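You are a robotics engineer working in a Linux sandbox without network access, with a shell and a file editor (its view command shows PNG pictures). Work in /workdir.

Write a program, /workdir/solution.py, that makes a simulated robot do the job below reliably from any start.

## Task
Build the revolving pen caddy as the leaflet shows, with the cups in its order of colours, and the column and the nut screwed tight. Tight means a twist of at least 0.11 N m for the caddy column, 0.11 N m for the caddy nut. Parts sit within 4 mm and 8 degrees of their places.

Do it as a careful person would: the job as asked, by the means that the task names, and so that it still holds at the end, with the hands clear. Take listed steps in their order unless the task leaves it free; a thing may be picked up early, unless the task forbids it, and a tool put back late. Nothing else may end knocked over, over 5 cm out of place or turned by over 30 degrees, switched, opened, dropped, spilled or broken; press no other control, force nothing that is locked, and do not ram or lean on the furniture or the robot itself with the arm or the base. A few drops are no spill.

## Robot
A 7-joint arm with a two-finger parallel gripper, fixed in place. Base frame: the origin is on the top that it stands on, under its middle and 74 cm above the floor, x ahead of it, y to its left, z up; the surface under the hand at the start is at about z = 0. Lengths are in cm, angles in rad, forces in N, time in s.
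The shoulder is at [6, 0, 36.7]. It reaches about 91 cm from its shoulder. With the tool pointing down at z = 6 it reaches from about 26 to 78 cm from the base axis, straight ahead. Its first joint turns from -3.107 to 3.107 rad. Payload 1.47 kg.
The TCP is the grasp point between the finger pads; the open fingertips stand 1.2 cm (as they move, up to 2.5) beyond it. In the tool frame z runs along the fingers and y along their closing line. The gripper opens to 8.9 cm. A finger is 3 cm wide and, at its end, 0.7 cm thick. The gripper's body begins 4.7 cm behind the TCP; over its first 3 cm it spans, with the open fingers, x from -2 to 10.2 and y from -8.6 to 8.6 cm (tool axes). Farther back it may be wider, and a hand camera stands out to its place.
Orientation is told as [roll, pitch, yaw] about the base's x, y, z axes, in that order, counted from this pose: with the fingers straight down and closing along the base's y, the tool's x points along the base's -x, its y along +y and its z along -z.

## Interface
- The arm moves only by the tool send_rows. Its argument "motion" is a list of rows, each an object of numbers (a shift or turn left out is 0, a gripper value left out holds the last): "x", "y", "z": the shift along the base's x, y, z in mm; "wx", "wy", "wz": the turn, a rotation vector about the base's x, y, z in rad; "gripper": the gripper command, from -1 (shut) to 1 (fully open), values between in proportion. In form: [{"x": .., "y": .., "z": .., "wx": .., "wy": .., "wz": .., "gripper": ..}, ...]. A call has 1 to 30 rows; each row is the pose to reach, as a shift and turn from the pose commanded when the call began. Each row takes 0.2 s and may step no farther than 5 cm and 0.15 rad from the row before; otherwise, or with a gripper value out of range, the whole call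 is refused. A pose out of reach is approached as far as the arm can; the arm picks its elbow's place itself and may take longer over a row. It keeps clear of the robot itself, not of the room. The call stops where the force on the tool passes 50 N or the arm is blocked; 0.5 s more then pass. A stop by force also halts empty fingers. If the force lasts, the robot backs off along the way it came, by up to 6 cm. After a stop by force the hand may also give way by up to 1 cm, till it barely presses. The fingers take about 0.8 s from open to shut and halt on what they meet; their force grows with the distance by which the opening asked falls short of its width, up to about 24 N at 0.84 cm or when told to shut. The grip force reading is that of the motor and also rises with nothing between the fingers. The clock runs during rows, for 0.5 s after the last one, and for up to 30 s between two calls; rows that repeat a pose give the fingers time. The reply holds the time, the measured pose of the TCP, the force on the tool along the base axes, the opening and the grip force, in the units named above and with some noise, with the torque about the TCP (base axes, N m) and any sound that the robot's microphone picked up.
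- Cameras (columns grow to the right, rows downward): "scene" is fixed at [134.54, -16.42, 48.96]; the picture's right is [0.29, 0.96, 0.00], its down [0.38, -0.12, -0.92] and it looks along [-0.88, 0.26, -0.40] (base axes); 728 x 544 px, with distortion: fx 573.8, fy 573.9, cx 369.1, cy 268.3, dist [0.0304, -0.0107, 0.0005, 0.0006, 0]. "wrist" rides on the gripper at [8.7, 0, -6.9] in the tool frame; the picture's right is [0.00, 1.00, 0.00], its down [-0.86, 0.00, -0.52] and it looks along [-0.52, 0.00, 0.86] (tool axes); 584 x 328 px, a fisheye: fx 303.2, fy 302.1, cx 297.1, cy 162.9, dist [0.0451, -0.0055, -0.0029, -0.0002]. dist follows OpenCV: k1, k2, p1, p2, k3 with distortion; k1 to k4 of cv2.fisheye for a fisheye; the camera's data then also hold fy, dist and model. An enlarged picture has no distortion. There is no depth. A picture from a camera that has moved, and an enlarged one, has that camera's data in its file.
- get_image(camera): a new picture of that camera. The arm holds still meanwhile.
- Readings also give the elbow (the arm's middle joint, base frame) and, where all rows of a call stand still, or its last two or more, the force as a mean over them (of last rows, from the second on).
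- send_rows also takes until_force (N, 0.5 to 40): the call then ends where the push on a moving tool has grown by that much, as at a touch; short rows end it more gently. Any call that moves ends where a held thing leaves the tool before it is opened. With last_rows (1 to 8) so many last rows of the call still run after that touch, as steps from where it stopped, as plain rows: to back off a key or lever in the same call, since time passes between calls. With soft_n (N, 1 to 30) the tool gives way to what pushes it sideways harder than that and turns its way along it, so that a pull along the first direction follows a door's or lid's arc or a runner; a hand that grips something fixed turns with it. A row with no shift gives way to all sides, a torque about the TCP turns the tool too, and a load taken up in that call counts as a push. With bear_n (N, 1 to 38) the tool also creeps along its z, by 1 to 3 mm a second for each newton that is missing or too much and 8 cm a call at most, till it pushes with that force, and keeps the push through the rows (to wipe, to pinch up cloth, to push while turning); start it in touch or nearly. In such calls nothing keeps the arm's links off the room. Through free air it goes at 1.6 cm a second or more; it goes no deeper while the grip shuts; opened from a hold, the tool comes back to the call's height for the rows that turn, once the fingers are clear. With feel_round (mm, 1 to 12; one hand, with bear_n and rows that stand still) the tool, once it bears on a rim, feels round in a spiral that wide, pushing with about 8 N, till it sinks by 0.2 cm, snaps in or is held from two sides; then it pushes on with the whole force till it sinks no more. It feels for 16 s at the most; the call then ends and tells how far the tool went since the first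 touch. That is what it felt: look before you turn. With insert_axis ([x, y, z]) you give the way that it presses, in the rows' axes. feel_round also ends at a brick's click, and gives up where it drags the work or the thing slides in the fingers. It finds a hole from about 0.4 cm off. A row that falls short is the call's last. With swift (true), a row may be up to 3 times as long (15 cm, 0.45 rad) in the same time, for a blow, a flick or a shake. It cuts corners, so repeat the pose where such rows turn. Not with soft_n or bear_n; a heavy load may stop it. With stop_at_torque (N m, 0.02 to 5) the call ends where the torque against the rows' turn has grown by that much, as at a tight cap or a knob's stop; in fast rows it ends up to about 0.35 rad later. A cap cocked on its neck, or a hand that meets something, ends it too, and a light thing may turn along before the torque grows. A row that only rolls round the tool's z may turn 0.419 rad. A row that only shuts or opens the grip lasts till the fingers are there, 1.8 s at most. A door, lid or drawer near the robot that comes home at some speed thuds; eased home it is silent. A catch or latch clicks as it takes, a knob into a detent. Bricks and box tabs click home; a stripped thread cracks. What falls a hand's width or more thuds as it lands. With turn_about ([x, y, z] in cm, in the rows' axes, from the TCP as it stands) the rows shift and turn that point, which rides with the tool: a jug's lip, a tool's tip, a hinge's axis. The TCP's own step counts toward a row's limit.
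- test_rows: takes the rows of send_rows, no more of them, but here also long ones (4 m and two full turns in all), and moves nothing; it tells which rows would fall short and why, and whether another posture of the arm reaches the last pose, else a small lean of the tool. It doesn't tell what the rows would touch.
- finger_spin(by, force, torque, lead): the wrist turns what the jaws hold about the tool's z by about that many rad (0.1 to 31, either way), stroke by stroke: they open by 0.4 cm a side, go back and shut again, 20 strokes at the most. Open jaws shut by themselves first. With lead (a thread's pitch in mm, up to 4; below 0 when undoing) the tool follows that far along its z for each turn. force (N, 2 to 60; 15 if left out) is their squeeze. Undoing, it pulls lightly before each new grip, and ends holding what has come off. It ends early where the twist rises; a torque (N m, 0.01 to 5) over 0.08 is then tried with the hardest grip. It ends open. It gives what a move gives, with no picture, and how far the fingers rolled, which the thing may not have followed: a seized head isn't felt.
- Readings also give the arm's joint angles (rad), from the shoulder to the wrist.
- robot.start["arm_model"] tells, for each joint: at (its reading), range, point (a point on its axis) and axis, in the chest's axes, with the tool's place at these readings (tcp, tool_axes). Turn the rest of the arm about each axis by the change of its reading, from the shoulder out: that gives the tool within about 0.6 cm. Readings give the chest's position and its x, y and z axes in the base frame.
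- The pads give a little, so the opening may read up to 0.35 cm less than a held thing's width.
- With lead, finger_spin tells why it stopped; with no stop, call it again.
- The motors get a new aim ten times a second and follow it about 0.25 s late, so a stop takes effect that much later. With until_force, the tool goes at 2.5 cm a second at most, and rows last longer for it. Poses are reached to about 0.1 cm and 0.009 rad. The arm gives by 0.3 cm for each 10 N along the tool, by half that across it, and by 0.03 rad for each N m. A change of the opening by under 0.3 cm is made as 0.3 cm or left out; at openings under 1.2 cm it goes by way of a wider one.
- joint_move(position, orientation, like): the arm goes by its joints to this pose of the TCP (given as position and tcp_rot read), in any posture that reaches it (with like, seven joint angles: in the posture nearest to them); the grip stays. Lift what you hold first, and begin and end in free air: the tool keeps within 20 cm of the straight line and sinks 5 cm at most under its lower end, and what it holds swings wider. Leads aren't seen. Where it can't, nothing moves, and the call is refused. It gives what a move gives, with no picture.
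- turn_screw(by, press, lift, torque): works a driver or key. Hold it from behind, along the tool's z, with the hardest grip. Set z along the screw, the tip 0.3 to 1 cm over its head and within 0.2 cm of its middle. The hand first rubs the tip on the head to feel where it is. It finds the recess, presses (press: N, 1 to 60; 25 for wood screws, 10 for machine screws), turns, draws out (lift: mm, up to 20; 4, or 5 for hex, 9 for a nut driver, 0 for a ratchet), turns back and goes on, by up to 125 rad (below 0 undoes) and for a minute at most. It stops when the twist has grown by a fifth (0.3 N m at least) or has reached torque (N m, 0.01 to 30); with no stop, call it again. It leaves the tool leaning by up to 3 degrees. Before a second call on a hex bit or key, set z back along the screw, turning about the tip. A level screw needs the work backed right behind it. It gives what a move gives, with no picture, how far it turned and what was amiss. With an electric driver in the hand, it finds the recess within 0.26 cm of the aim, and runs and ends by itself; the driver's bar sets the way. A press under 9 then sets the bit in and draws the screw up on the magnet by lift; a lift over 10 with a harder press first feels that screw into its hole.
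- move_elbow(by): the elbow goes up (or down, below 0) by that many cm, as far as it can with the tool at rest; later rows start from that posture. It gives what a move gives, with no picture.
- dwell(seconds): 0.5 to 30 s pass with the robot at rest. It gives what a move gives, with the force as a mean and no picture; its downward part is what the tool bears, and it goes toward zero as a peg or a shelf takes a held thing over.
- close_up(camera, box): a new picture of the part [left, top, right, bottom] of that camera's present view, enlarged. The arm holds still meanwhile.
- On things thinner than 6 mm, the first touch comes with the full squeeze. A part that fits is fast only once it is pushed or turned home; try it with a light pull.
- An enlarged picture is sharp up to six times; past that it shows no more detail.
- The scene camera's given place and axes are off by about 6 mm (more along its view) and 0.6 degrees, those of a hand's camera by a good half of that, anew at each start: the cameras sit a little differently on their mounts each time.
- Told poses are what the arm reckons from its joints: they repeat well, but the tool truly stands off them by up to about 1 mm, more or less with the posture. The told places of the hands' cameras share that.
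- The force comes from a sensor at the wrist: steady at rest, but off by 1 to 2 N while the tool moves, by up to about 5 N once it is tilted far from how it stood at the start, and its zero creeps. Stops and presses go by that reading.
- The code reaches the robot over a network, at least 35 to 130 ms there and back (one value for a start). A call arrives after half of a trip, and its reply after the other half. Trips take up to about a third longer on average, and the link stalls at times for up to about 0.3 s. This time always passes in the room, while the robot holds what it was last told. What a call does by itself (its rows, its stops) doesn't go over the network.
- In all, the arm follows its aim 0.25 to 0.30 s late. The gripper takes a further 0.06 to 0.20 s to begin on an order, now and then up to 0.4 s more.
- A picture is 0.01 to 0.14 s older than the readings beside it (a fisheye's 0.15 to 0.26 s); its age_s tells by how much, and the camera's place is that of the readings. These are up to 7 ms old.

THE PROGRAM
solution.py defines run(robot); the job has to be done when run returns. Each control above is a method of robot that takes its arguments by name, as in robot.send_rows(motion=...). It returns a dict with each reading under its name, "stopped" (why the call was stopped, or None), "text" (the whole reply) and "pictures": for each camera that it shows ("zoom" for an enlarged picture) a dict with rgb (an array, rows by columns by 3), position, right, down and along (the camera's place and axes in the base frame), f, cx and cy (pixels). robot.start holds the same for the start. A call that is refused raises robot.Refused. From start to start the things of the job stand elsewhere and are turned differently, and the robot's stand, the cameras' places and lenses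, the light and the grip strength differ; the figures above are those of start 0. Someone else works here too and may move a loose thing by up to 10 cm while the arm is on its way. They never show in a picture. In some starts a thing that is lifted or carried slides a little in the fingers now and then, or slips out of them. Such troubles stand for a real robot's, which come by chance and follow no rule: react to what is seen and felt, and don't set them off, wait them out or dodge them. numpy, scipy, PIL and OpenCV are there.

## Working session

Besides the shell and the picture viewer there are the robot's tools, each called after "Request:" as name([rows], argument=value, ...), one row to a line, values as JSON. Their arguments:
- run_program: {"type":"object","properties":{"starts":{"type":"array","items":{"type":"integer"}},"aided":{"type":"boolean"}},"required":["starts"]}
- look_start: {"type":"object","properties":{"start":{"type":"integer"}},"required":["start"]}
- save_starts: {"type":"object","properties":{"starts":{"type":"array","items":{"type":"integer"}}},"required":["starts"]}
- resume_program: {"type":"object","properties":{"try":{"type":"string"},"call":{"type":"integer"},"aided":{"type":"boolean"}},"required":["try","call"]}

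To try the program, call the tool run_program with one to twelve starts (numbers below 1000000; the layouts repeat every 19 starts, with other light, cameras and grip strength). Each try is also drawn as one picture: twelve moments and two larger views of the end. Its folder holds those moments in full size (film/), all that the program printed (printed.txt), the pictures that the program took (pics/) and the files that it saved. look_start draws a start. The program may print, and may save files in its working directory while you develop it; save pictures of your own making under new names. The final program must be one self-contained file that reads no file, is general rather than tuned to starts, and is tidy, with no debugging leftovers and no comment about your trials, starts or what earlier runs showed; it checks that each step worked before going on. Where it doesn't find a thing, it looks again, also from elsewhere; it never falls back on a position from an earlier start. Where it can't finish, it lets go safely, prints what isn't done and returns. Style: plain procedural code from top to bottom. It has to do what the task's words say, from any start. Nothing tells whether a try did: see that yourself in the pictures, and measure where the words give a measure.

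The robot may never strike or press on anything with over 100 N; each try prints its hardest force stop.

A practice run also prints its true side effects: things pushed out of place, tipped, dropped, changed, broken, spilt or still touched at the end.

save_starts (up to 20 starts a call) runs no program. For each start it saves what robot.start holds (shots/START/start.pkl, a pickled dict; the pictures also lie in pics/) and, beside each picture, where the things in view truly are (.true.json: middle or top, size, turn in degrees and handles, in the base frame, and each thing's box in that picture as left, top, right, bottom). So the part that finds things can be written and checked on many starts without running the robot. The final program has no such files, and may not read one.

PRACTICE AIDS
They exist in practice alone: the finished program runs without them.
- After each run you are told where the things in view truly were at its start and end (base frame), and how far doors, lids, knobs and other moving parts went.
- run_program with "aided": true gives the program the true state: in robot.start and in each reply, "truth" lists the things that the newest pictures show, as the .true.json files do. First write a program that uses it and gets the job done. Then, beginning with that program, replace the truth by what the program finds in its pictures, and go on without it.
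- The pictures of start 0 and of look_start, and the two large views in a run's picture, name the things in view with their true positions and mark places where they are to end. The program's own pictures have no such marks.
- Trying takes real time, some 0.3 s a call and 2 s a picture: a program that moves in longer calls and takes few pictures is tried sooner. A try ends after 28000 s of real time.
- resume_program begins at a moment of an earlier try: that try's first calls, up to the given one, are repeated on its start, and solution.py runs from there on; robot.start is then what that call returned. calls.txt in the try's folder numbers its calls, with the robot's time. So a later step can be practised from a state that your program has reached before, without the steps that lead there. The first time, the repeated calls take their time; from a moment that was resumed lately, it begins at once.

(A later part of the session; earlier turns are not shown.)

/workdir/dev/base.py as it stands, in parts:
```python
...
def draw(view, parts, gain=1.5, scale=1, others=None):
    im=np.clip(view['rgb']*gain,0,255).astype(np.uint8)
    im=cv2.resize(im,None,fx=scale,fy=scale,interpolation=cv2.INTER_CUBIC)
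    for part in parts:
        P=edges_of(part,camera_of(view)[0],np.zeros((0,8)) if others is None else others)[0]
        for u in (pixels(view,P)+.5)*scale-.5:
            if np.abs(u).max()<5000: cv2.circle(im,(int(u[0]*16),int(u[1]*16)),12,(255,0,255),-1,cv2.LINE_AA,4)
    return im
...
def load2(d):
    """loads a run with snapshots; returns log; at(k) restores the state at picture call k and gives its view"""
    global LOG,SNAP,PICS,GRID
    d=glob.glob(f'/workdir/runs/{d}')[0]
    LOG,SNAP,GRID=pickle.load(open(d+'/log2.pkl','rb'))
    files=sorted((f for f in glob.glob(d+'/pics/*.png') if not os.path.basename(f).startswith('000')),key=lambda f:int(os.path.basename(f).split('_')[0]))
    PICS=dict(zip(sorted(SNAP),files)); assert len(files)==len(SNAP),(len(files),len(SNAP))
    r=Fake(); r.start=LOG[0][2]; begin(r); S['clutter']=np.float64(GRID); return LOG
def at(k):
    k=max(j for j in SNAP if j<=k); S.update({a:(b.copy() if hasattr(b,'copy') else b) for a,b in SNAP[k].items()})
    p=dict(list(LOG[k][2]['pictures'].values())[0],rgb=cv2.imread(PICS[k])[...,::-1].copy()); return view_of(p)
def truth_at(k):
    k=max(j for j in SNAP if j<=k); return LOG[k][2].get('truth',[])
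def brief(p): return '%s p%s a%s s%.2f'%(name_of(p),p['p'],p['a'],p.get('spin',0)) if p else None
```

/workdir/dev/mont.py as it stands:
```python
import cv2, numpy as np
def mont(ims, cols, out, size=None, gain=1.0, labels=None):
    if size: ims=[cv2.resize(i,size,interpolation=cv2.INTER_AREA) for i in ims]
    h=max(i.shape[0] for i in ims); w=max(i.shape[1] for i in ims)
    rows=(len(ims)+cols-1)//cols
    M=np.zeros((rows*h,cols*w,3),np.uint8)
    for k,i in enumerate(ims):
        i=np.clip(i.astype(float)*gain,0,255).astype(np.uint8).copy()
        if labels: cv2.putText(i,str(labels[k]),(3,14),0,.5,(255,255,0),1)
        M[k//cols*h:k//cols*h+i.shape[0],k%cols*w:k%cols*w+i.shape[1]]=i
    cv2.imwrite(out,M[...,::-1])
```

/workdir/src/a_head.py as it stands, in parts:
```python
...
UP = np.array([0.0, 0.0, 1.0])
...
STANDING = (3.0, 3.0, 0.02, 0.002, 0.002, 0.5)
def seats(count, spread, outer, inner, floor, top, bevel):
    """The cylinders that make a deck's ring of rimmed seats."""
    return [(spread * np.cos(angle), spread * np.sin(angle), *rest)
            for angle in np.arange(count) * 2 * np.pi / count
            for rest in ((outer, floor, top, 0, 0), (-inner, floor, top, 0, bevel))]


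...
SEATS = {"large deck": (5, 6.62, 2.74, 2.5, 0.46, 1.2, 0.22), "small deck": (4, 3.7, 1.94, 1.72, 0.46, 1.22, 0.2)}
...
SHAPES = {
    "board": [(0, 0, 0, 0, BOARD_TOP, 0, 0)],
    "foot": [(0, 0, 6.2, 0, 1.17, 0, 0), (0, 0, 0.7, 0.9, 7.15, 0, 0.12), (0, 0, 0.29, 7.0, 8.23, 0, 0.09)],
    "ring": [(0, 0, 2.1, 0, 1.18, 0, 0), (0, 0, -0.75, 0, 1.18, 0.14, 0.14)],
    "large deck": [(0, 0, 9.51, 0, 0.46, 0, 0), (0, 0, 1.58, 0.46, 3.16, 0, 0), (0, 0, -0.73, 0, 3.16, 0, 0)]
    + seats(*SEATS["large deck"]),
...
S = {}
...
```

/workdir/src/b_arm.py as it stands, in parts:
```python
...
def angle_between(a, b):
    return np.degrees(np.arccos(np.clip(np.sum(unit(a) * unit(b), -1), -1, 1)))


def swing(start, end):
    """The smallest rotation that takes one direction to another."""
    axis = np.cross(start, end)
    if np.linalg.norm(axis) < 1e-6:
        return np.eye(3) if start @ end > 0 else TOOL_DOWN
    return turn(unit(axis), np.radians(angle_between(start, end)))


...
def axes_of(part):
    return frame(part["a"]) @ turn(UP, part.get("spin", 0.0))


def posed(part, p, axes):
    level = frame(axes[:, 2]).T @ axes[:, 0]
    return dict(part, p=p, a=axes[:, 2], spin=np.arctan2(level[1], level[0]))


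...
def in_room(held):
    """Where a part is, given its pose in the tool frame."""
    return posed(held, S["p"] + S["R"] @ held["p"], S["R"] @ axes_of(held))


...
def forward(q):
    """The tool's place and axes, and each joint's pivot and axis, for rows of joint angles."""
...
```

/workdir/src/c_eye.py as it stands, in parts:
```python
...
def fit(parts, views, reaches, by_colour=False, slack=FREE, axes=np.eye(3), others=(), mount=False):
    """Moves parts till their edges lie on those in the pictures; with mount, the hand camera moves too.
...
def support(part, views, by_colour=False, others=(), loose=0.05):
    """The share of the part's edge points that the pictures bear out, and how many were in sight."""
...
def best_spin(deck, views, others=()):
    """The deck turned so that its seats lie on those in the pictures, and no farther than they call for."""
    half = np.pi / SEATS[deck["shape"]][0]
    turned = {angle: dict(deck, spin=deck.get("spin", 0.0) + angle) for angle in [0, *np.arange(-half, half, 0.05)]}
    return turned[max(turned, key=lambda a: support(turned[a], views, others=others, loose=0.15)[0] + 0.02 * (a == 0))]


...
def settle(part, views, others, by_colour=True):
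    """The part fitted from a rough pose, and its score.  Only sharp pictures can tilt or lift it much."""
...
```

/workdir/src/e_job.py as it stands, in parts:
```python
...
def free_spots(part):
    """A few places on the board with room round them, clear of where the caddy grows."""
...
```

View /workdir/dev/a.png

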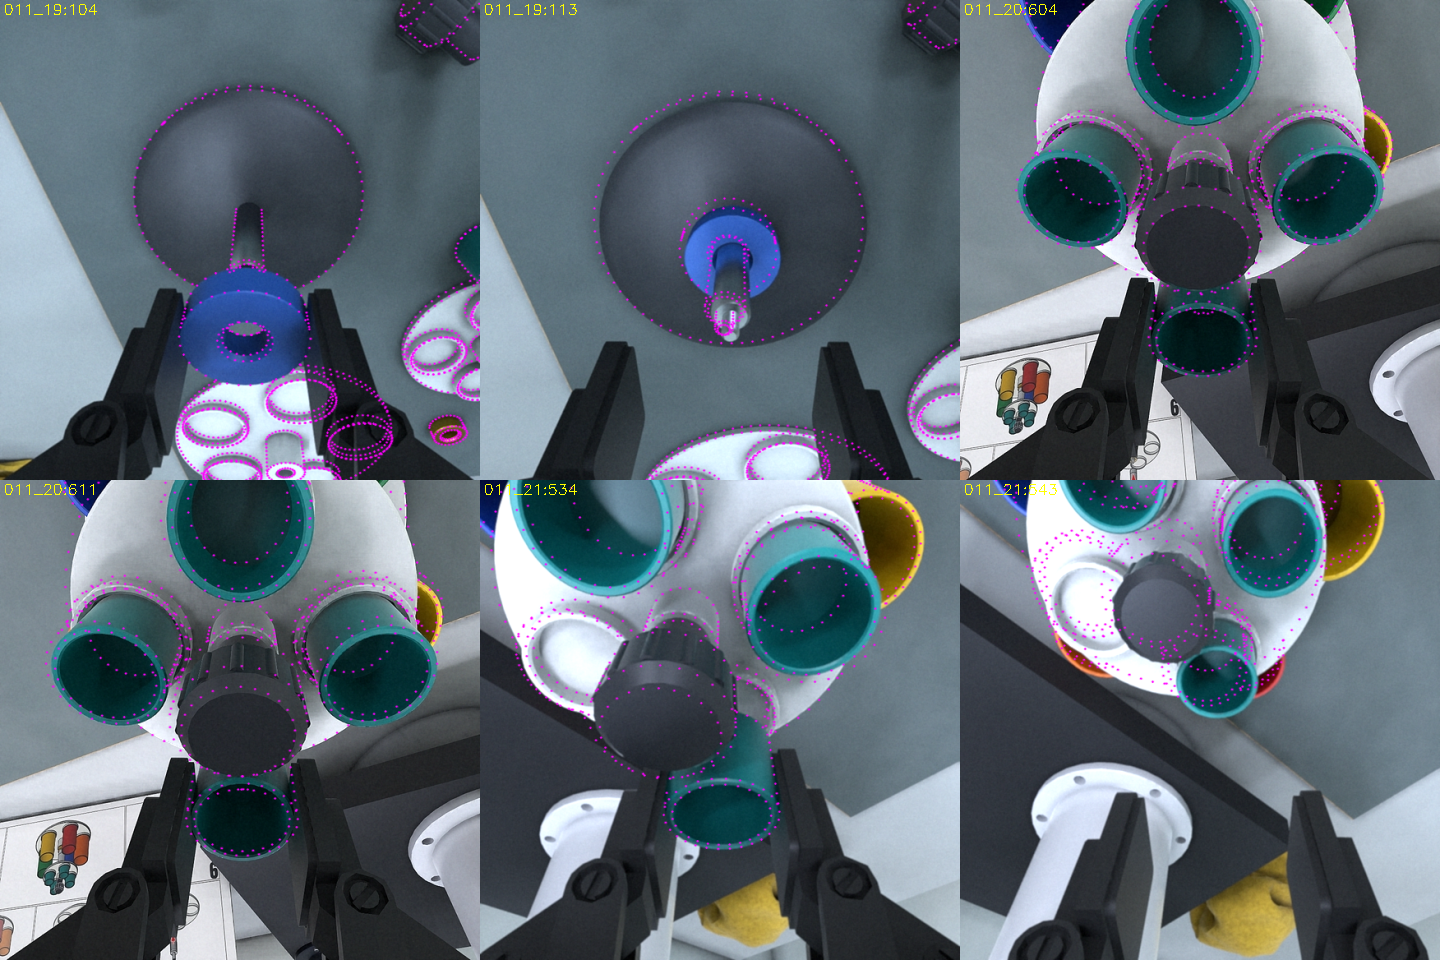

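```bash
cd /workdir; for s in 22 24 28 32 33 36; do echo "== $s"; grep -B2 -E "TROUBLE" runs/011_start$s/events.txt | grep -v "^--" | grep -E "^ *[0-9]+ " | cut -c1-120; done; echo; grep -h " lower " runs/011_start*/events.txt | sed 's/ [a-z]* cup/ cup/;s/ deck/deck/' | awk '{a[$3]=a[$3]" "$4} END{for(k in a) print k,a[k]}'
python - <<'E'
exec(open('dev/base.py').read())
L=load2('011_start25'); print([(t['name'],t['centre'],t.get('tilt')) for t in truth_at(480)][:16])
E
```

```text
== 22
 306 seated red cup (array([ 0.01, -0.02,  0.1 ]), 0.85)
 306 refit_caddy True [36.49 10.05  0.9 ] [0.41]
 306 TROUBLE there is no way to grip the orange cup
 394 inspect nut p[30.41 28.81  2.45] t90 -> nut p[30.21 28.72  2.47] t90
 398 measure nut p[30.2  28.72  2.47] t90 moved [-0.01 -0.   -0.01]
 403 TROUBLE the fingers missed the nut
 428 REFUSED joint_move it found no way there; nothing moved
 428 travel FAILED [32.26 30.48 12.95]
 428 TROUBLE there is no clear way there
 468 REFUSED joint_move it found no way there; nothing moved
 468 travel FAILED [33.45 29.81 12.89]
 468 TROUBLE there is no clear way there
 502 measure nut p[30.35 28.91  2.43] t91 moved [ 0.02 -0.    0.01]
 506 grip nut step None w 2.92 tilt 45.61 held [1.32 0.   3.71] [-0.71 -0.   -0.71]
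 509 TROUBLE something is in the way of the nut
 512 TROUBLE something is in the way of the nut
== 24
 474 lower pot 1.17 [-0.1 -0.3  0.6]
 476 lower pot 0.95 [ 3.5 -4.4  2.7]
 477 TROUBLE the pot won't go down
== 28
 154 grip collar step None w 2.73 tilt 28.51 held [-1.5  -0.    2.44] [ 0.71 -0.   -0.71]
 159 measure_held [-1.53  0.    2.47] [ 0.73  0.06 -0.68] 0.76
 161 TROUBLE the collar found nothing to rest on
 408 REFUSED joint_move it found no way there; nothing moved
 408 travel FAILED [ 29.09 -46.46  28.64]
 408 TROUBLE there is no clear way there
== 32
 181 refit_caddy True [26.55 10.    0.9 ] [0.5]
 185 measure green cup p[35.94 41.92  0.92] t0 moved [-0.1  -0.    0.02]
 191 TROUBLE the fingers missed the green cup
 298 inspect red cup p[27.67 54.58  2.05] t90 -> red cup p[27.13 46.69  2.48] t90
 298 measure red cup p[27.13 46.69  2.48] t90 moved [-0.   -0.    0.02]
 298 TROUBLE the red cup could not be measured
 357 inspect red cup p[27.65 54.56  2.07] t90 -> red cup p[27.17 46.68  2.43] t90
 357 measure red cup p[27.17 46.68  2.43] t90 moved [ 0.    0.01 -0.02]
 357 TROUBLE the red cup could not be measured
 417 inspect red cup p[27.6  54.6   2.15] t90 -> red cup p[27.16 46.68  2.43] t90
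 417 measure red cup p[27.16 46.68  2.43] t90 moved [0.01 0.01 0.01]
 417 TROUBLE the red cup could not be measured
 477 inspect red cup p[27.62 54.59  2.08] t90 -> red cup p[27.17 46.68  2.42] t90
 477 measure red cup p[27.17 46.68  2.42] t90 moved [0.01 0.   0.  ]
 477 TROUBLE the red cup could not be measured
== 33
 304 refit_caddy True [ 25.77 -45.01   0.9 ] [-2.42 -0.35]
 308 measure nut p[ 12.54 -24.23   2.46] t89 moved [ 0.01 -0.01  0.01]
 312 TROUBLE the fingers missed the nut
 343 REFUSED joint_move it found no way there; nothing moved
 343 travel FAILED [ 29.08 -26.96  13.42]
 343 TROUBLE there is no clear way there
 382 REFUSED joint_move it found no way there; nothing moved
 382 travel FAILED [  2.36 -29.75  12.68]
 382 TROUBLE there is no clear way there
 422 REFUSED joint_move it found no way there; nothing moved
 422 travel FAILED [  2.47 -29.73  12.74]
 422 TROUBLE there is no clear way there
 529 grip pot step 13 w 3.12 tilt 0.31 held [-0.02 -0.    4.04] [ 0. -0. -1.]
 530 STOP send_rows stopped in row 6: the held thing left the tool; the commanded pose is now the measured one
 530 TROUBLE the pot is not in the fingers
== 36
 149 grip blue cup step 5 w 4.75 tilt 14.10 held [ 0.99 -0.    7.74] [-0.24  0.   -0.97]
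 150 STOP send_rows stopped in row 6: the held thing left the tool; the commanded pose is now the measured one
 150 TROUBLE the blue cup is not in the fingers
 163 survey 11 missing []
 169 inspect blue cup p[13.24 -6.21  3.33] t91 -> blue cup p[20.98 -9.03  3.4 ] t91
 169 TROUBLE there is no way to grip the blue cup
 182 refit_caddy True [50.03 -3.46  0.9 ] [1.23]
 182 survey 11 missing []
 182 TROUBLE there is no way to grip the blue cup
 195 refit_caddy True [50.05 -3.43  0.9 ] [1.22]
 195 survey 11 missing []
 195 TROUBLE there is no way to grip the blue cup
 208 refit_caddy True [50.   -3.47  0.9 ] [1.24]
 208 survey 11 missing []
 208 TROUBLE there is no way to grip the blue cup

column  0.50 0.15 0.42 0.28 0.44 0.31 0.32 0.30 0.32
smalldeck  -0.15 -0.09 -0.05 -0.07 2.01 -0.01 -0.03 -0.09
largedeck  0.11 0.04 0.19 0.07 0.11 0.19 0.17 0.07 0.13
nut  0.12 -0.09 -0.07 -0.08 -0.28 0.37 -0.10 -0.04 -0.08 -0.18 0.33 -0.11 -0.06 -0.07 -0.13 0.08 0.61 0.10 0.63 -0.15 0.47 -0.20 -0.14 -0.01 -0.28 0.35
ring  5.19 5.20 -0.09 0.00 -0.06 0.01 0.04 0.06 0.04 0.05 5.25 0.07 0.02
pot  -0.02 -0.06 -0.04 -0.10 -0.06 0.60 1.03 0.52 -0.09 -0.16 0.36 0.34 -0.09 -0.08 -0.11 0.15 0.01 0.22 -0.09 -0.03 1.00 0.96 0.38 1.17 0.95 0.43 -0.02 -0.08 0.05 0.05 0.02 -0.04 -0.02 -0.05 -0.00 0.05 -0.03 0.04 -0.18 -0.08 -0.16 -0.01 -0.03 -0.07
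cup  0.01 0.01 -0.03 0.00 0.11 0.10 0.09 -0.02 0.01 -0.02 0.03 0.04 0.01 0.30 0.01 0.02 0.08 0.11 0.15 0.16 0.00 0.01 0.06 0.06 -0.02 0.11 0.19 0.12 0.16 0.19 0.18 0.04 0.12 0.07 0.14 0.13 0.18 0.14 0.16 0.20 -0.06 0.06 0.09 0.09 0.09 0.07 0.04
collar  0.02 0.04 0.82 0.83 -0.01 -0.03 0.08 0.03 0.19 0.04 0.10 -0.10 -0.01
[('bearing ring', [50.0, 6.5, 3.1], 0), ('large deck', [50.1, 6.5, 5.3], 0), ('brass collar', [50.1, 6.5, 7.4], 0), ('small deck', [50.1, 6.5, 16.7], 0), ('red pen cup', [44.1, 9.6, 8.3], 0), ('yellow pen cup', [45.3, 1.9, 8.3], 0), ('green pen cup', [53.0, 0.5, 8.3], 0), ('blue pen cup', [56.5, 7.4, 8.3], 0), ('orange pen cup', [51.1, 13.0, 8.3], 0), ('clip pot', [52.1, 9.6, 17.6], 0), ('clip pot', [53.3, 4.5, 17.6], 0), ('clip pot', [47.0, 8.5, 17.6], 0), ('clip pot', [48.1, 3.4, 17.6], 0), ('caddy column', [50.0, 6.5, 13.5], 0), ('caddy nut', [50.0, 6.5, 19.8], 0), ('caddy foot', [50.0, 6.5, 5.0], 0)]
```

```bash
cd /workdir; cat > dev/t28.py <<'E'
exec(open('dev/base.py').read())
def rows(d,ks):
    L=load2(d)
    for k in ks:
        n,kw,r,_=L[k]
        print(d[-2:],k,n,{a:b for a,b in kw.items() if a!='motion'},np.array([kw['motion'][-1].get(c,0) for c in 'xyz']) if 'motion' in kw else '',r['position'],r['contact_force'],r['wrist_torque'],(r['stopped'] or '')[:25])
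rows('011_start19',[99,100,105,106,107,108])
rows('011_start21',[529,530,535,536,537,538])
for s in (20,21,22,28,33):
    L=load2(f'011_start{s}')
    for k,(n,kw,r,_) in enumerate(L):
        if isinstance(r,str):
            prev=[x[2] for x in L[:k] if isinstance(x[2],dict) and 'joint angles' in x[2]][-1]
            a,b=np.array(prev['joint angles']),np.array(kw['like']); P=forward(a+(b-a)*np.linspace(0,1,20)[:,None])[0]
            print(s,k,a,b,P[0],P[-1],'sink %.1f'%(min(P[0,2],P[-1,2])-P[:,2].min()))
L=load2('011_start22'); at(400); print(S['boxes'].keys())
E
python dev/t28.py | cut -c1-200
```

```text
19 99 send_rows {} [ 2.43 -0.21  0.32] [49.98, 13.55, 12.94] [-0.5, 0.2, -0.6] [-0.02, -0.08, -0.02] 
19 100 send_rows {'until_force': 5} [  0.     0.   -84.18] [49.91, 13.54, 10.21] [-1.0, 0.2, -0.5] [-0.04, -0.07, -0.02] stopped in row 12: the fo
19 105 send_rows {} [0.01 0.02 0.05] [49.96, 13.54, 12.97] [-0.5, 0.3, -0.7] [-0.05, -0.07, -0.02] 
19 106 send_rows {'until_force': 5} [  0.     0.   -84.46] [49.9, 13.54, 10.22] [-0.9, 0.2, -0.6] [-0.04, -0.05, -0.03] stopped in row 12: the fo
19 107 send_rows {'bear_n': 8, 'feel_round': 4, 'insert_axis': [0, 0, -1]} [0. 0. 0.] [49.61, 13.39, 4.92] [0.4, -0.1, 8.5] [-0.18, 0.08, -0.11] 
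19 108 send_rows {'until_force': 5} [ 0.    0.   -3.96] [49.61, 13.38, 4.93] [-0.6, -0.3, 0.5] [-0.03, -0.07, -0.02] stopped in row 2: the for
21 529 send_rows {} [-0.04  1.7  -0.06] [24.43, 6.37, 21.64] [0.0, 0.2, 0.3] [-0.01, 0.01, -0.01] 
21 530 send_rows {'until_force': 5} [  0.     0.   -25.57] [24.5, 6.3, 19.94] [-0.3, -0.7, 1.0] [-0.04, -0.01, -0.01] stopped in row 10: the fo
21 535 send_rows {} [0.34 0.83 0.59] [24.41, 6.37, 21.72] [0.0, 0.1, 0.3] [-0.02, 0.01, -0.01] 
21 536 send_rows {'until_force': 5} [  0.     0.   -26.11] [24.51, 6.34, 19.95] [-0.2, -0.6, 0.8] [-0.03, 0.02, -0.02] stopped in row 10: the fo
21 537 send_rows {'bear_n': 8, 'feel_round': 4, 'insert_axis': [0, 0, -1]} [0. 0. 0.] [24.11, 5.22, 19.5] [2.9, 7.0, 6.3] [0.2, -0.06, 0.0] 
21 538 send_rows {'until_force': 5} [ 0.    0.   -3.94] [24.22, 5.41, 19.51] [-0.1, 6.3, 0.5] [0.15, 0.01, 0.01] stopped in row 2: the for
20 353 [0.63 0.36 0.05 2.24 0.34 1.09 0.29] [ 0.56  0.6   0.01  1.99  0.59  1.4  -2.77] [28.39 26.75 12.63] [28.89 29.97 13.07] sink 0.0
20 393 [ 1.12  0.62  0.04  1.85 -0.31  1.42 -0.24] [ 1.16  0.6  -0.    1.87 -0.29  1.42  2.89] [27.38 32.16 12.58] [27.28 31.91 13.07] sink 0.0
20 432 [ 1.13  0.49 -0.    2.02 -0.26  1.21 -0.27] [ 1.4   0.53 -0.01  2.11 -0.71  1.31  2.75] [27.27 32.06 12.5 ] [26.21 31.53 13.06] sink 0.1
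21 312 [ 1.4   0.24  0.03  2.53 -1.24  0.86  2.43] [ 1.36  0.46 -0.01  2.15 -0.65  1.17 -0.45] [23.76 33.23 12.59] [25.55 33.17 12.84] sink 0.0
21 352 [ 1.3   0.25  0.01  2.46 -1.08  0.74 -0.95] [ 1.42  0.61 -0.01  1.98 -0.67  1.36  2.73] [25.27 34.77 12.49] [25.62 34.59 12.82] sink 0.0
21 569 [-0.35 -0.09 -0.03  2.13 -0.5   0.99  1.44] [-0.82 -0.85  0.    2.7  -0.45  1.19  1.42] [ 47.51 -24.98  36.01] [ 18.03 -25.75  36.03] sink 0.0
21 573 [-0.9  -0.02 -0.46  1.94  0.08  1.65 -2.93] [-1.13 -0.93 -0.    2.64  0.19  1.83 -2.69] [ 15.6  -34.87  36.01] [15.53 -8.95 36.05] sink 0.0
21 574 [-0.9  -0.02 -0.46  1.94  0.08  1.65 -2.93] [-0.79 -0.81 -0.    2.58  0.11  1.8  -2.89] [ 15.6  -34.87  36.01] [18.   -8.29 36.05] sink 0.0
21 641 [ 0.16 -0.78  0.03  2.67 -0.33  1.51  2.09] [-0.82 -0.85  0.    2.7  -0.45  1.19  1.42] [26.58 -4.18 33.42] [ 18.03 -25.75  36.03] sink 0.0
22 428 [ 0.51  0.63  0.07  1.86  0.37  1.38 -2.77] [ 1.06  0.62 -0.    1.84 -0.35  1.4  -0.32] [33.71 28.87 12.7 ] [32.26 30.48 13.05] sink 0.9
22 468 [ 0.52  0.63  0.06  1.87  0.38  1.37 -2.78] [0.79 0.72 0.   1.66 0.06 1.55 0.06] [33.78 28.69 12.52] [33.45 29.81 12.99] sink 0.0
28 408 [-1.33 -0.22 -0.07  2.95 -0.03  0.41  1.42] [-1.33 -0.62 -0.06  2.81 -0.04  0.95  1.44] [ 10.89 -26.78  13.41] [ 10.89 -26.78  25.41] sink 0.0
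33 343 [-1.85 -0.39 -0.14  2.67  0.43  1.24  2.83] [-1.13  0.14 -0.01  2.98 -0.51 -0.51  0.18] [  5.16 -25.34  25.27] [ 28.69 -27.5   13.39] sink 0.6
33 382 [-2.08  0.12 -0.11  2.75  1.28  0.91 -2.46] [-2.08  0.26  0.    2.47  0.67  1.08  0.36] [  1.45 -29.88  12.47] [  2.36 -29.75  12.78] sink 0.0
33 397 [-1.83 -0.65 -0.07  2.54  0.33  1.37 -1.4 ] [-1.37 -0.68 -0.    2.64  0.41  0.92 -1.06] [  5.13 -27.3   35.7 ] [ 18.63 -32.57  36.07] sink 0.2
33 422 [-1.69 -0.08 -0.23  2.88  1.37  0.56  0.76] [-2.15  0.39  0.    2.36  0.68  1.24 -2.84] [  2.65 -29.17  12.69] [  2.47 -29.72  12.84] sink 0.0
dict_keys(['stand', 'board', 'block'])
```

```bash
cd /workdir; cat > dev/t29.py <<'E'
exec(open('dev/base.py').read())
rows=[]
for d in sorted(glob.glob('runs/011_*')):
    L=load2(d[5:]); prev=None
    for k,(n,kw,r,_) in enumerate(L):
        if n=='joint_move':
            a,b=np.array(prev['joint angles']),np.array(kw['like']); P,R,piv,_=forward(a+(b-a)*np.linspace(0,1,20)[:,None])
            tilt=angle_between(R[:,:,2],-UP); pole=np.linalg.norm(piv[:,3,:2]-[-10,17.5],axis=1).min()
            rows.append((isinstance(r,str),abs(b-a)[6],tilt[0],tilt[-1],tilt.max(),P[0,2],P[-1,2],prev['finger_force'],prev['grip_width'],pole,min(a[1],b[1]),0 if isinstance(r,str) else np.abs(np.array(r['joint angles'])-b).max()))
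        if isinstance(r,dict) and 'joint angles' in r: prev=r
A=np.array(rows,float); print(len(A)); np.set_printoptions(precision=1)
m=(A[:,1]>1.9)&(A[:,4]>25)&(A[:,8]>1)&(A[:,7]>8); print(A[m][np.argsort(A[m,1])])
print('ok big j7',((A[:,1]>2.5)&(A[:,0]==0)).sum(),'deviating',(A[:,11]>.3).sum())
m=A[:,9]<17; print(A[m][np.argsort(A[m,9])][:12][:,[0,9,10]].T)
E
python dev/t29.py | cut -c1-200
```

```text
945
[[ 0.   1.9 34.9 55.1 55.1 13.2 16.9 27.1  4.7 32.4  1.   0.1]
 [ 0.   2.1 44.6 44.9 44.9 12.5 13.  27.6  2.9 43.4  1.   0. ]
 [ 0.   2.1 34.9 55.  55.  12.5 12.9 28.1  3.  24.6 -0.1  0.1]
 [ 0.   2.3 25.2 25.1 25.2 12.4 12.4 27.6  2.8 43.8  1.1  0. ]
 [ 0.   2.4 35.1 54.7 54.7 13.3 16.9 25.1  4.8 26.2  0.8  0.1]
 [ 1.   2.5 46.2 44.7 46.2 12.7 13.1 25.8  2.9 26.5  0.6  0. ]
 [ 0.   2.5 47.3 45.  47.3 12.4 12.8 27.9  3.  28.7  0.2  0. ]
 [ 0.   2.5 35.2 54.9 54.9 12.5 13.1 28.   3.  24.5  0.5  0.1]
 [ 0.   2.6 36.7 55.1 55.1 11.6 12.7 26.8  3.  28.6  0.2  0. ]
 [ 0.   2.6 28.4 45.  45.  11.7 12.3 26.4  2.7 52.6  1.2  0. ]
 [ 1.   2.7 33.  30.2 33.  25.3 13.4 27.8  2.9 20.4 -0.4  0. ]
 [ 0.   2.7 45.3 44.9 45.3 12.5 13.  27.8  2.9 25.6  0.7  0.1]
 [ 1.   2.8 48.4 44.7 48.4 12.5 12.8 27.7  3.  27.2  0.1  0. ]
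 [ 1.   2.8 46.  45.1 46.  12.5 13.  26.6  2.9 32.5  0.6  0. ]
 [ 1.   2.9 45.5 44.9 46.1 12.6 12.8 27.6  3.  18.7  0.2  0. ]
 [ 0.   2.9 45.9 44.8 45.9 12.5 13.  27.9  3.  11.2  0.7  0. ]
 [ 1.   3.  35.4 54.9 54.9 12.5 13.1 27.7  3.  19.4  0.5  0. ]
 [ 1.   3.1 34.5 55.1 55.1 12.6 13.1 27.8  3.  29.3  0.4  0. ]
 [ 1.   3.1 45.1 45.  45.1 12.6 13.1 27.9  3.  24.4  0.6  0. ]
 [ 0.   3.4 46.1 45.  46.1 12.6 13.1 26.4  2.9 35.3  0.6  0. ]
 [ 1.   3.6 34.3 54.8 54.8 12.7 12.8 27.1  2.9 24.7 -0.1  0. ]
 [ 1.   3.7 36.4 54.9 54.9 12.5 12.8 28.7  3.  19.4  0.2  0. ]]
ok big j7 158 deviating 7
[[ 1.   1.   1.   1.   0.   0.   0.   0.   0.   0.   0.   0. ]
 [ 5.1  5.1  6.2  7.3 10.2 10.2 10.9 11.2 11.2 11.4 11.4 11.8]
 [-0.9 -0.9 -0.8 -0.9 -0.6 -0.6 -0.7 -0.1  0.7  0.2  0.3 -0.8]]
```

```bash
cd /workdir; cat > dev/t30.py <<'E'
exec(open('dev/base.py').read())
for d in sorted(glob.glob('runs/011_*')):
    L=load2(d[5:]); at(60); T=[t for k in SNAP if k<40 for t in truth_at(k) if t['name']=='caddy column']
    print(d[-2:],S['boxes'].get('block',[0])[0],T[0]['centre'],[brief(p) for p in S['parts'] if p['shape']=='column'], S['mount']*[1,1,1,57,57,57])
L=load2('011_start22'); 
for k in range(503,516): print(k,L[k][0],L[k][2]['position'] if 'position' in L[k][2] else '',L[k][2].get('contact_force'),(L[k][2].get('stopped') or '')[:20])
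at(502); print([brief(p) for p in S['parts']]); print(free_spots([p for p in S['parts'] if p['shape']=='nut'][0]))
E
python dev/t30.py | cut -c1-420;  sed -n '/^ 306/,/^ 350/p' runs/011_start22/events.txt | cut -c1-130
```

```text
19 [69.86  3.48  0.  ] [70.0, 3.5, 6.8] ['column p[69.86  3.48  1.29] a[-0.  0.  1.] s-0.00'] [ 0.38 -0.12  0.03  0.4   0.27 -0.03]
20 [41.52 29.98  0.  ] [41.5, 30.0, 6.8] ['column p[41.52 29.98  1.3 ] a[ 0. -0.  1.] s-0.01'] [ 0.04  0.08  0.17 -0.08  0.   -0.44]
21 [36.63 29.99  0.  ] [36.5, 30.0, 6.8] ['column p[36.63 29.99  1.3 ] a[ 0. -0.  1.] s-0.00'] [ 0.14  0.44  0.29  0.19 -0.08  0.61]
22 [48.97 12.41  0.  ] [46.5, 30.0, 6.8] ['column p[46.59 30.11  0.91] a[ 0. -0.  1.] s-0.00'] [-0.17 -0.05 -0.45  0.24  0.1   0.16]
24 [11.69 47.03  0.  ] [11.7, 47.0, 6.8] ['column p[11.69 47.03  1.31] a[0. 0. 1.] s0.00'] [-0.24 -0.08 -0.2  -0.02 -0.02 -0.17]
25 [29.91 16.39  0.  ] [30.0, 16.5, 6.8] ['column p[29.91 16.39  1.3 ] a[0. 0. 1.] s-0.01'] [-0.34  0.15  0.79 -0.03  0.03  0.06]
28 [ 18.7  -23.82   0.  ] [18.7, -23.7, 6.8] ['column p[ 18.7  -23.82   1.3 ] a[-0.  0.  1.] s-0.00'] [-0.22  0.2   0.92  0.11  0.31 -0.2 ]
32 [36.61 30.    0.  ] [36.5, 30.0, 6.8] ['column p[36.61 30.    1.3 ] a[0. 0. 1.] s-0.00'] [ 0.12 -0.35  0.    0.38  0.09  0.02]
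33 [ 18.64 -23.99   0.  ] [18.7, -23.7, 6.8] ['column p[ 18.64 -23.99   1.3 ] a[ 0. -0.  1.] s0.00'] [ 0.1   0.13 -0.51  0.64 -0.1  -0.42]
36 [30.05  6.57  0.  ] [30.0, 6.5, 6.8] ['column p[30.05  6.57  1.3 ] a[0. 0. 1.] s0.00'] [ 0.   -0.05 -0.58  0.15 -0.25  0.01]
503 send_rows [33.82, 28.79, 12.51] [-0.2, 0.0, 1.9] 
504 send_rows [33.92, 28.85, 4.09] [0.2, 0.1, 2.1] 
505 send_rows [33.92, 28.87, 4.08] [-0.3, 0.1, 1.7] 
506 dwell [33.92, 28.87, 4.08] [-0.2, 0.0, 1.9] 
507 send_rows [33.88, 28.83, 12.57] [-0.1, 0.2, 1.8] 
508 joint_move [50.21, 30.97, 12.98] [-0.3, 0.2, 1.8] 
509 send_rows [50.3, 30.98, 6.49] [-0.2, 0.0, 2.8] stopped in row 15: t
510 send_rows [50.19, 30.89, 14.92] [0.3, 0.5, 2.0] 
511 send_rows [50.32, 31.01, 13.06] [-0.2, 0.4, 2.2] 
512 send_rows [50.23, 30.99, 6.49] [0.1, 0.2, 2.6] stopped in row 15: t
513 send_rows [50.23, 30.96, 6.49] [0.1, 0.0, 2.7] stopped in row 3: th
514 send_rows [50.23, 30.97, 6.48] [0.0, 0.4, 2.1] 
515 send_rows [50.1, 30.9, 14.91] [-0.2, 0.6, 2.1] 
['pot p[46.33 22.29  0.9 ] a[-0. -0.  1.] s0.50', 'pot p[56.99 16.5   0.87] a[-0.12 -0.03  0.99] s-0.19', 'pot p[38.76 34.74  0.9 ] a[ 0. -0.  1.] s-0.27', 'pot p[ 51.66 -20.62   0.86] a[0. 0. 1.] s-0.51', 'nut p[30.33 28.92  2.39] a[ 1.   -0.01 -0.  ] s1.60']
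[array([32.26, 28.81,  0.92]), array([48.76, 31.8 ,  0.91]), array([29.26, 34.81,  0.93]), array([47.26, 37.8 ,  0.92])]
 306 seated red cup (array([ 0.01, -0.02,  0.1 ]), 0.85)
 306 refit_caddy True [36.49 10.05  0.9 ] [0.41]
 306 TROUBLE there is no way to grip the orange cup
 319 refit_caddy True [36.45 10.11  0.9 ] [0.45]
 319 survey 7 missing []
 323 measure orange cup p[48.82 13.94  0.93] t0 moved [ 0.1  -0.16  0.03]
 327 grip orange cup step 9 w 4.72 tilt 0.29 held [0.03 0.   8.3 ] [-0. -0. -1.]
 334 measure_held [0.06 0.04 8.3 ] [-0.01  0.   -1.  ] 0.78
 334 refit_caddy True [36.54 10.05  0.9 ] [0.46]
 336 lower orange cup 0.16 [ 0.1 -0.3  1.5]
 341 seated orange cup (array([-0.09,  0.03,  0.14]), 0.87)
 341 refit_caddy True [36.49 10.08  0.9 ] [0.45]
 346 measure small deck p[51.49 -3.51  0.93] t0 moved [-0.06  0.02  0.03]
 350 grip small deck step 10 w 2.16 tilt 0.46 held [ 0.04 -0.    3.87] [-0. -0. -1.]
```

```bash
cd /workdir; cat > dev/stat.py <<'E'
import sys,glob,re,numpy as np
np.set_printoptions(precision=2,suppress=True,linewidth=170)
vec=lambda l:[np.array(v.split(),float) for v in re.findall(r'\[([-\d. e]+)\]',l)]
D={}
for f in sorted(glob.glob(f'runs/{sys.argv[1]}_*/events.txt')):
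    g=None
    for l in open(f):
        w=l.split()
        if len(w)<2: continue
        if w[1]=='grip': g=vec(l); name=l.split('grip ')[1].split(' step')[0]; st=l.split('step ')[1].split()[0]
        if w[1]=='measure_held' and g is not None:
            v=vec(l); d=v[0]-g[0]; da=v[1]-g[1]; s=float(w[-1])
            D.setdefault(name.split()[-1],[]).append(np.r_[d,da[0],s])
            if np.abs(d).max()>.22 or s<.5 or abs(da[0])>.04: print(f[-13:-11],w[0],name,st,d,da,s)
            g=v
for k,v in D.items(): print(k,len(v),np.median(v,0),np.percentile(np.abs(v-np.median(v,0)),80,axis=0))
E
python dev/stat.py 011
```

```text
20 268 yellow cup 7 [ 0.02 -0.05  0.36] [-0.02  0.01  0.  ] 0.62
20 474 nut None [-0.21 -0.01  0.32] [-0.03  0.02 -0.04] 0.93
20 597 pot 15 [ 0.36 -0.03 -0.21] [-0.02 -0.    0.  ] 0.61
20 603 pot 15 [ 0.4  -0.02 -0.27] [-0.06  0.    0.  ] 0.55
20 611 pot 15 [ 1.77 -0.02 -1.44] [-0.03  0.    0.01] 0.57
21 92 large deck 2 [-0.05  0.03  0.04] [0.01 0.   0.  ] 0.49
21 132 column 4 [ 0.04 -0.03  0.59] [-0.03 -0.01  0.  ] 0.58
22 114 large deck 2 [-0.06  0.02  0.25] [0. 0. 0.] 0.55
24 172 column 4 [0.06 0.02 0.55] [-0.04 -0.01  0.  ] 0.69
24 261 red cup 8 [-0.24 -0.09  0.38] [-0.01  0.    0.  ] 0.73
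24 398 pot 12 [-0.23 -0.03  0.11] [-0.04  0.    0.  ] 0.68
24 458 pot 15 [ 0.66 -0.   -0.48] [-0.05  0.    0.  ] 0.56
24 488 pot 15 [-0.6  -0.02  0.42] [0.06 0.   0.  ] 0.8
25 217 column 4 [0.11 0.05 0.25] [-0.05  0.    0.  ] 0.57
28 217 column 4 [-0.01 -0.01  0.36] [-0.02  0.01  0.  ] 0.74
28 369 nut None [-0.15  0.01  0.28] [-0.04 -0.01 -0.05] 0.9
32 131 collar 3 [ 0.2  -0.02  0.22] [-0.04  0.    0.01] 0.88
33 123 large deck 2 [-0.06 -0.08  0.67] [0. 0. 0.] 0.53
33 465 nut None [-0.08 -0.03  0.44] [-0.05  0.   -0.06] 0.87
pot 41 [-0.06  0.    0.01  0.    0.74] [0.12 0.06 0.11 0.01 0.11]
ring 12 [-0.02 -0.01 -0.02  0.    0.8 ] [0.08 0.05 0.04 0.01 0.06]
nut 26 [-0.11 -0.01  0.08  0.    0.77] [0.08 0.07 0.11 0.03 0.13]
deck 18 [ 0.   -0.01 -0.06  0.    0.55] [0.06 0.07 0.08 0.   0.04]
collar 13 [-0.03 -0.02  0.    0.    0.85] [0.1  0.06 0.04 0.02 0.07]
column 9 [-0.01 -0.02  0.2  -0.01  0.69] [0.11 0.07 0.27 0.03 0.1 ]
cup 47 [-0.04 -0.02  0.02  0.    0.79] [0.08 0.08 0.06 0.01 0.07]
```

```bash
cd /workdir; cat > dev/t31.py <<'E'
exec(open('dev/base.py').read())
load2('011_start25'); ims=[]
for k in (208,217):
    v=at(k); p=in_room(S['held']) if S['held'] else [q for q in S['parts'] if q['shape']=='column'][0]
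    if not S['held']: p=dict(p,p=np.r_[30,16.55,1.3])
    else: p=in_room(dict(S['held'],p=np.array([0,0,8.53]),a=-UP))
    p,=fit([p],[v],(.3,.2,.1),slack=STANDING); print(brief(p))
    ims.append(draw(v,[p],1.3))
v=at(480); ims.append(draw(v,[q for q in S['built'] if q['shape'] in('nut','small deck')],1.3))
mont(ims,3,'dev/a.png')
E
python dev/t31.py
```

```text
column p[30.   16.55  1.31] a[-0.  0.  1.] s0.07
column p[49.97  6.58 10.  ] a[0. 0. 1.] s-0.83
```

View /workdir/dev/a.png

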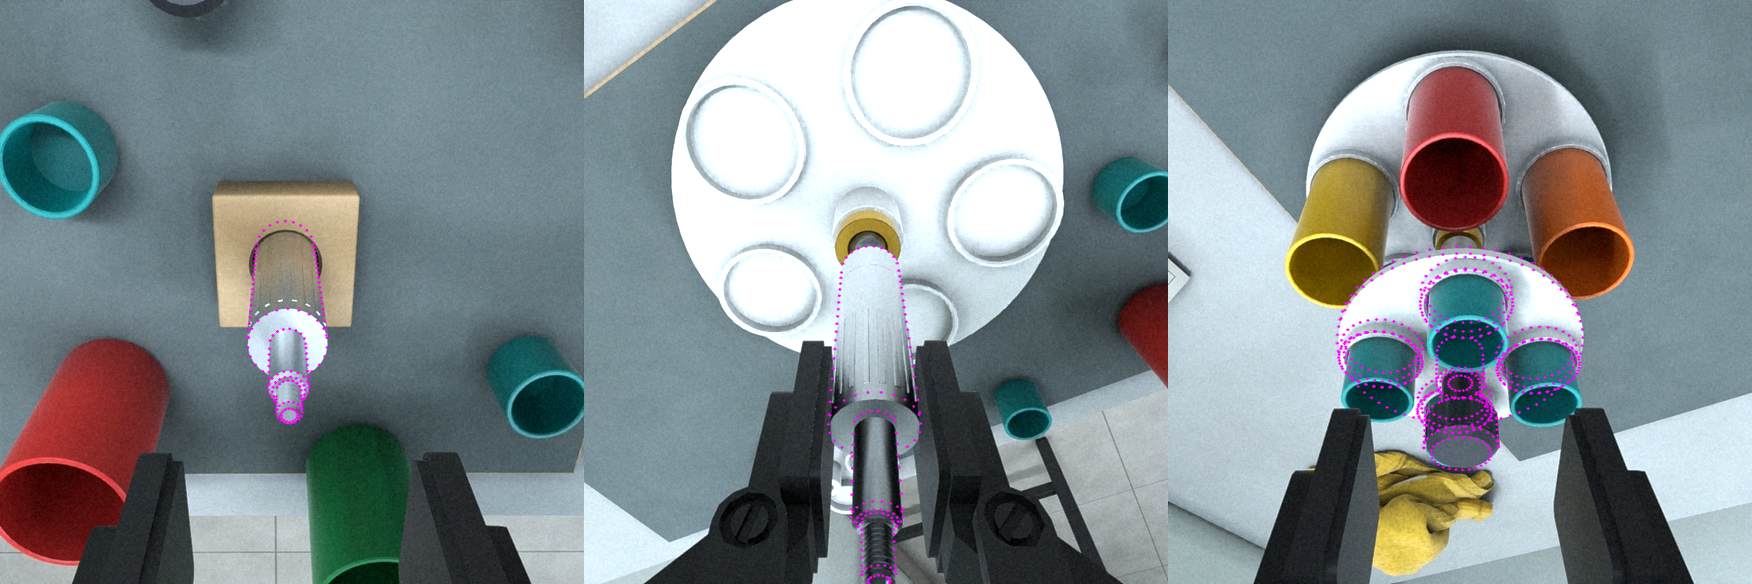

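```bash
cd /workdir; cat > dev/t32.py <<'E'
exec(open('dev/base.py').read())
shape=sys.argv[1]; level={'large deck':2.8,'small deck':14.6,'column':7.1,'nut':17.0,'foot':0}[shape]
cases=[]
for d in sorted(glob.glob('runs/011_*')):
    load2(d[5:])
    for l in open(d+'/events.txt'):
        w=l.split(); 
        if shape=='foot' and len(w)>2 and w[1]=='seated' and w[2]=='ring' and 'None' not in l:
            v=at(int(w[0])); cases.append((v,S['built'][0],[q for q in S['parts'] if q['shape']=='ring'],S['mount']))
        if f' seated {shape} ' in l and 'None' not in l:
            v=at(int(w[0])); p=[q for q in S['parts'] if q['shape']==shape][0]; p=dict(p,p=np.r_[p['p'][:2],.9+level])
            if shape in SEATS: p=best_spin(p,[v])
            cases.append((v,p,S['built'],S['mount']))
        if f' measure {shape} ' in l and shape in SEATS:
            v=at(int(w[0])); p=[q for q in S['parts'] if q['shape']==shape][0]; p=settle(p,[v],[],False)[0]; p=posed(p,np.r_[p['p'][:2],.9],swing(p['a'],UP)@axes_of(p)); cases.append((v,p,[],S['mount']))
cases=cases[:14]
def make(x):
    if shape in SEATS:
        R,th,hr,H,hole,sp,o,i,top,bv=x; n=SEATS[shape][0]
        return [(0,0,R,0,th,0,0),(0,0,hr,th,H,0,0),(0,0,-hole,0,H,0,0)]+seats(n,sp,o,i,th,top,bv)
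    if shape=='column': return [(0,0,x[0],0,x[1],0,0),(0,0,x[2],x[1],x[3],0,.1),(0,0,x[4],x[3],x[5],0,.11)]
    if shape=='nut': return [(0,0,x[0],0,x[1],0,0),(0,0,x[2],x[1],x[3],.2,x[4])]
    return [(0,0,x[0],0,x[1],0,0),(0,0,.7,.9,x[2],0,.12),(0,0,.29,7,x[3],0,.09)]
x=np.array({'large deck':[9.51,.55,1.6,3.2,.73,6.62,2.74,2.5,1.25,.22],'small deck':[5.8,.55,1.1,2.4,.54,3.7,1.94,1.72,1.25,.2],'column':[1.1,7.5,.5,9.9,.3,11],'nut':[.89,1.81,1.52,3.7,.3],'foot':[6.2,1.17,7.15,8.23]}[shape])
def obj(x,refit=False):
    SHAPES[shape]=make(x); t=[]
    for k,(v,p,o,m) in enumerate(cases):
        S['mount']=m; f,=fit([p],[v],(.3,.2,.12,.08) if refit else (.08,),slack=STANDING,others=o)
        if refit: cases[k]=(v,f,o,m)
        t.append(support(f,[v],others=o,loose=.02)[0])
    return np.mean(t)
best=obj(x,True); print(shape,len(cases),round(best,3))
for st in (.08,.04,.04,.02):
    for i in range(len(x)):
        for s in (st,-st):
            y=x.copy(); y[i]+=s; o=obj(y)
            if o>best+.001: best,x=o,y; break
    best=obj(x,True)
print(shape,x,round(best,3))
E
(timeout 500 python dev/t32.py "large deck" & (timeout 300 python dev/t32.py "small deck"; for s in column nut foot; do timeout 100 python dev/t32.py $s; done); wait) 2>&1 | tail -12
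```

```text
small deck 14 0.585
small deck [5.82 0.47 1.08 2.4  0.54 3.72 1.94 1.72 1.27 0.22] 0.64
large deck 14 0.597
large deck [9.53 0.45 1.6  3.16 0.73 6.62 2.74 2.52 1.25 0.22] 0.638
column 9 0.624
column [ 1.1   7.54  0.5   9.9   0.3  11.  ] 0.638
nut 6 0.624
nut [1.07 1.71 1.52 3.56 0.3 ] 0.702
foot 9 0.654
foot [6.2  1.21 7.15 8.23] 0.675
```

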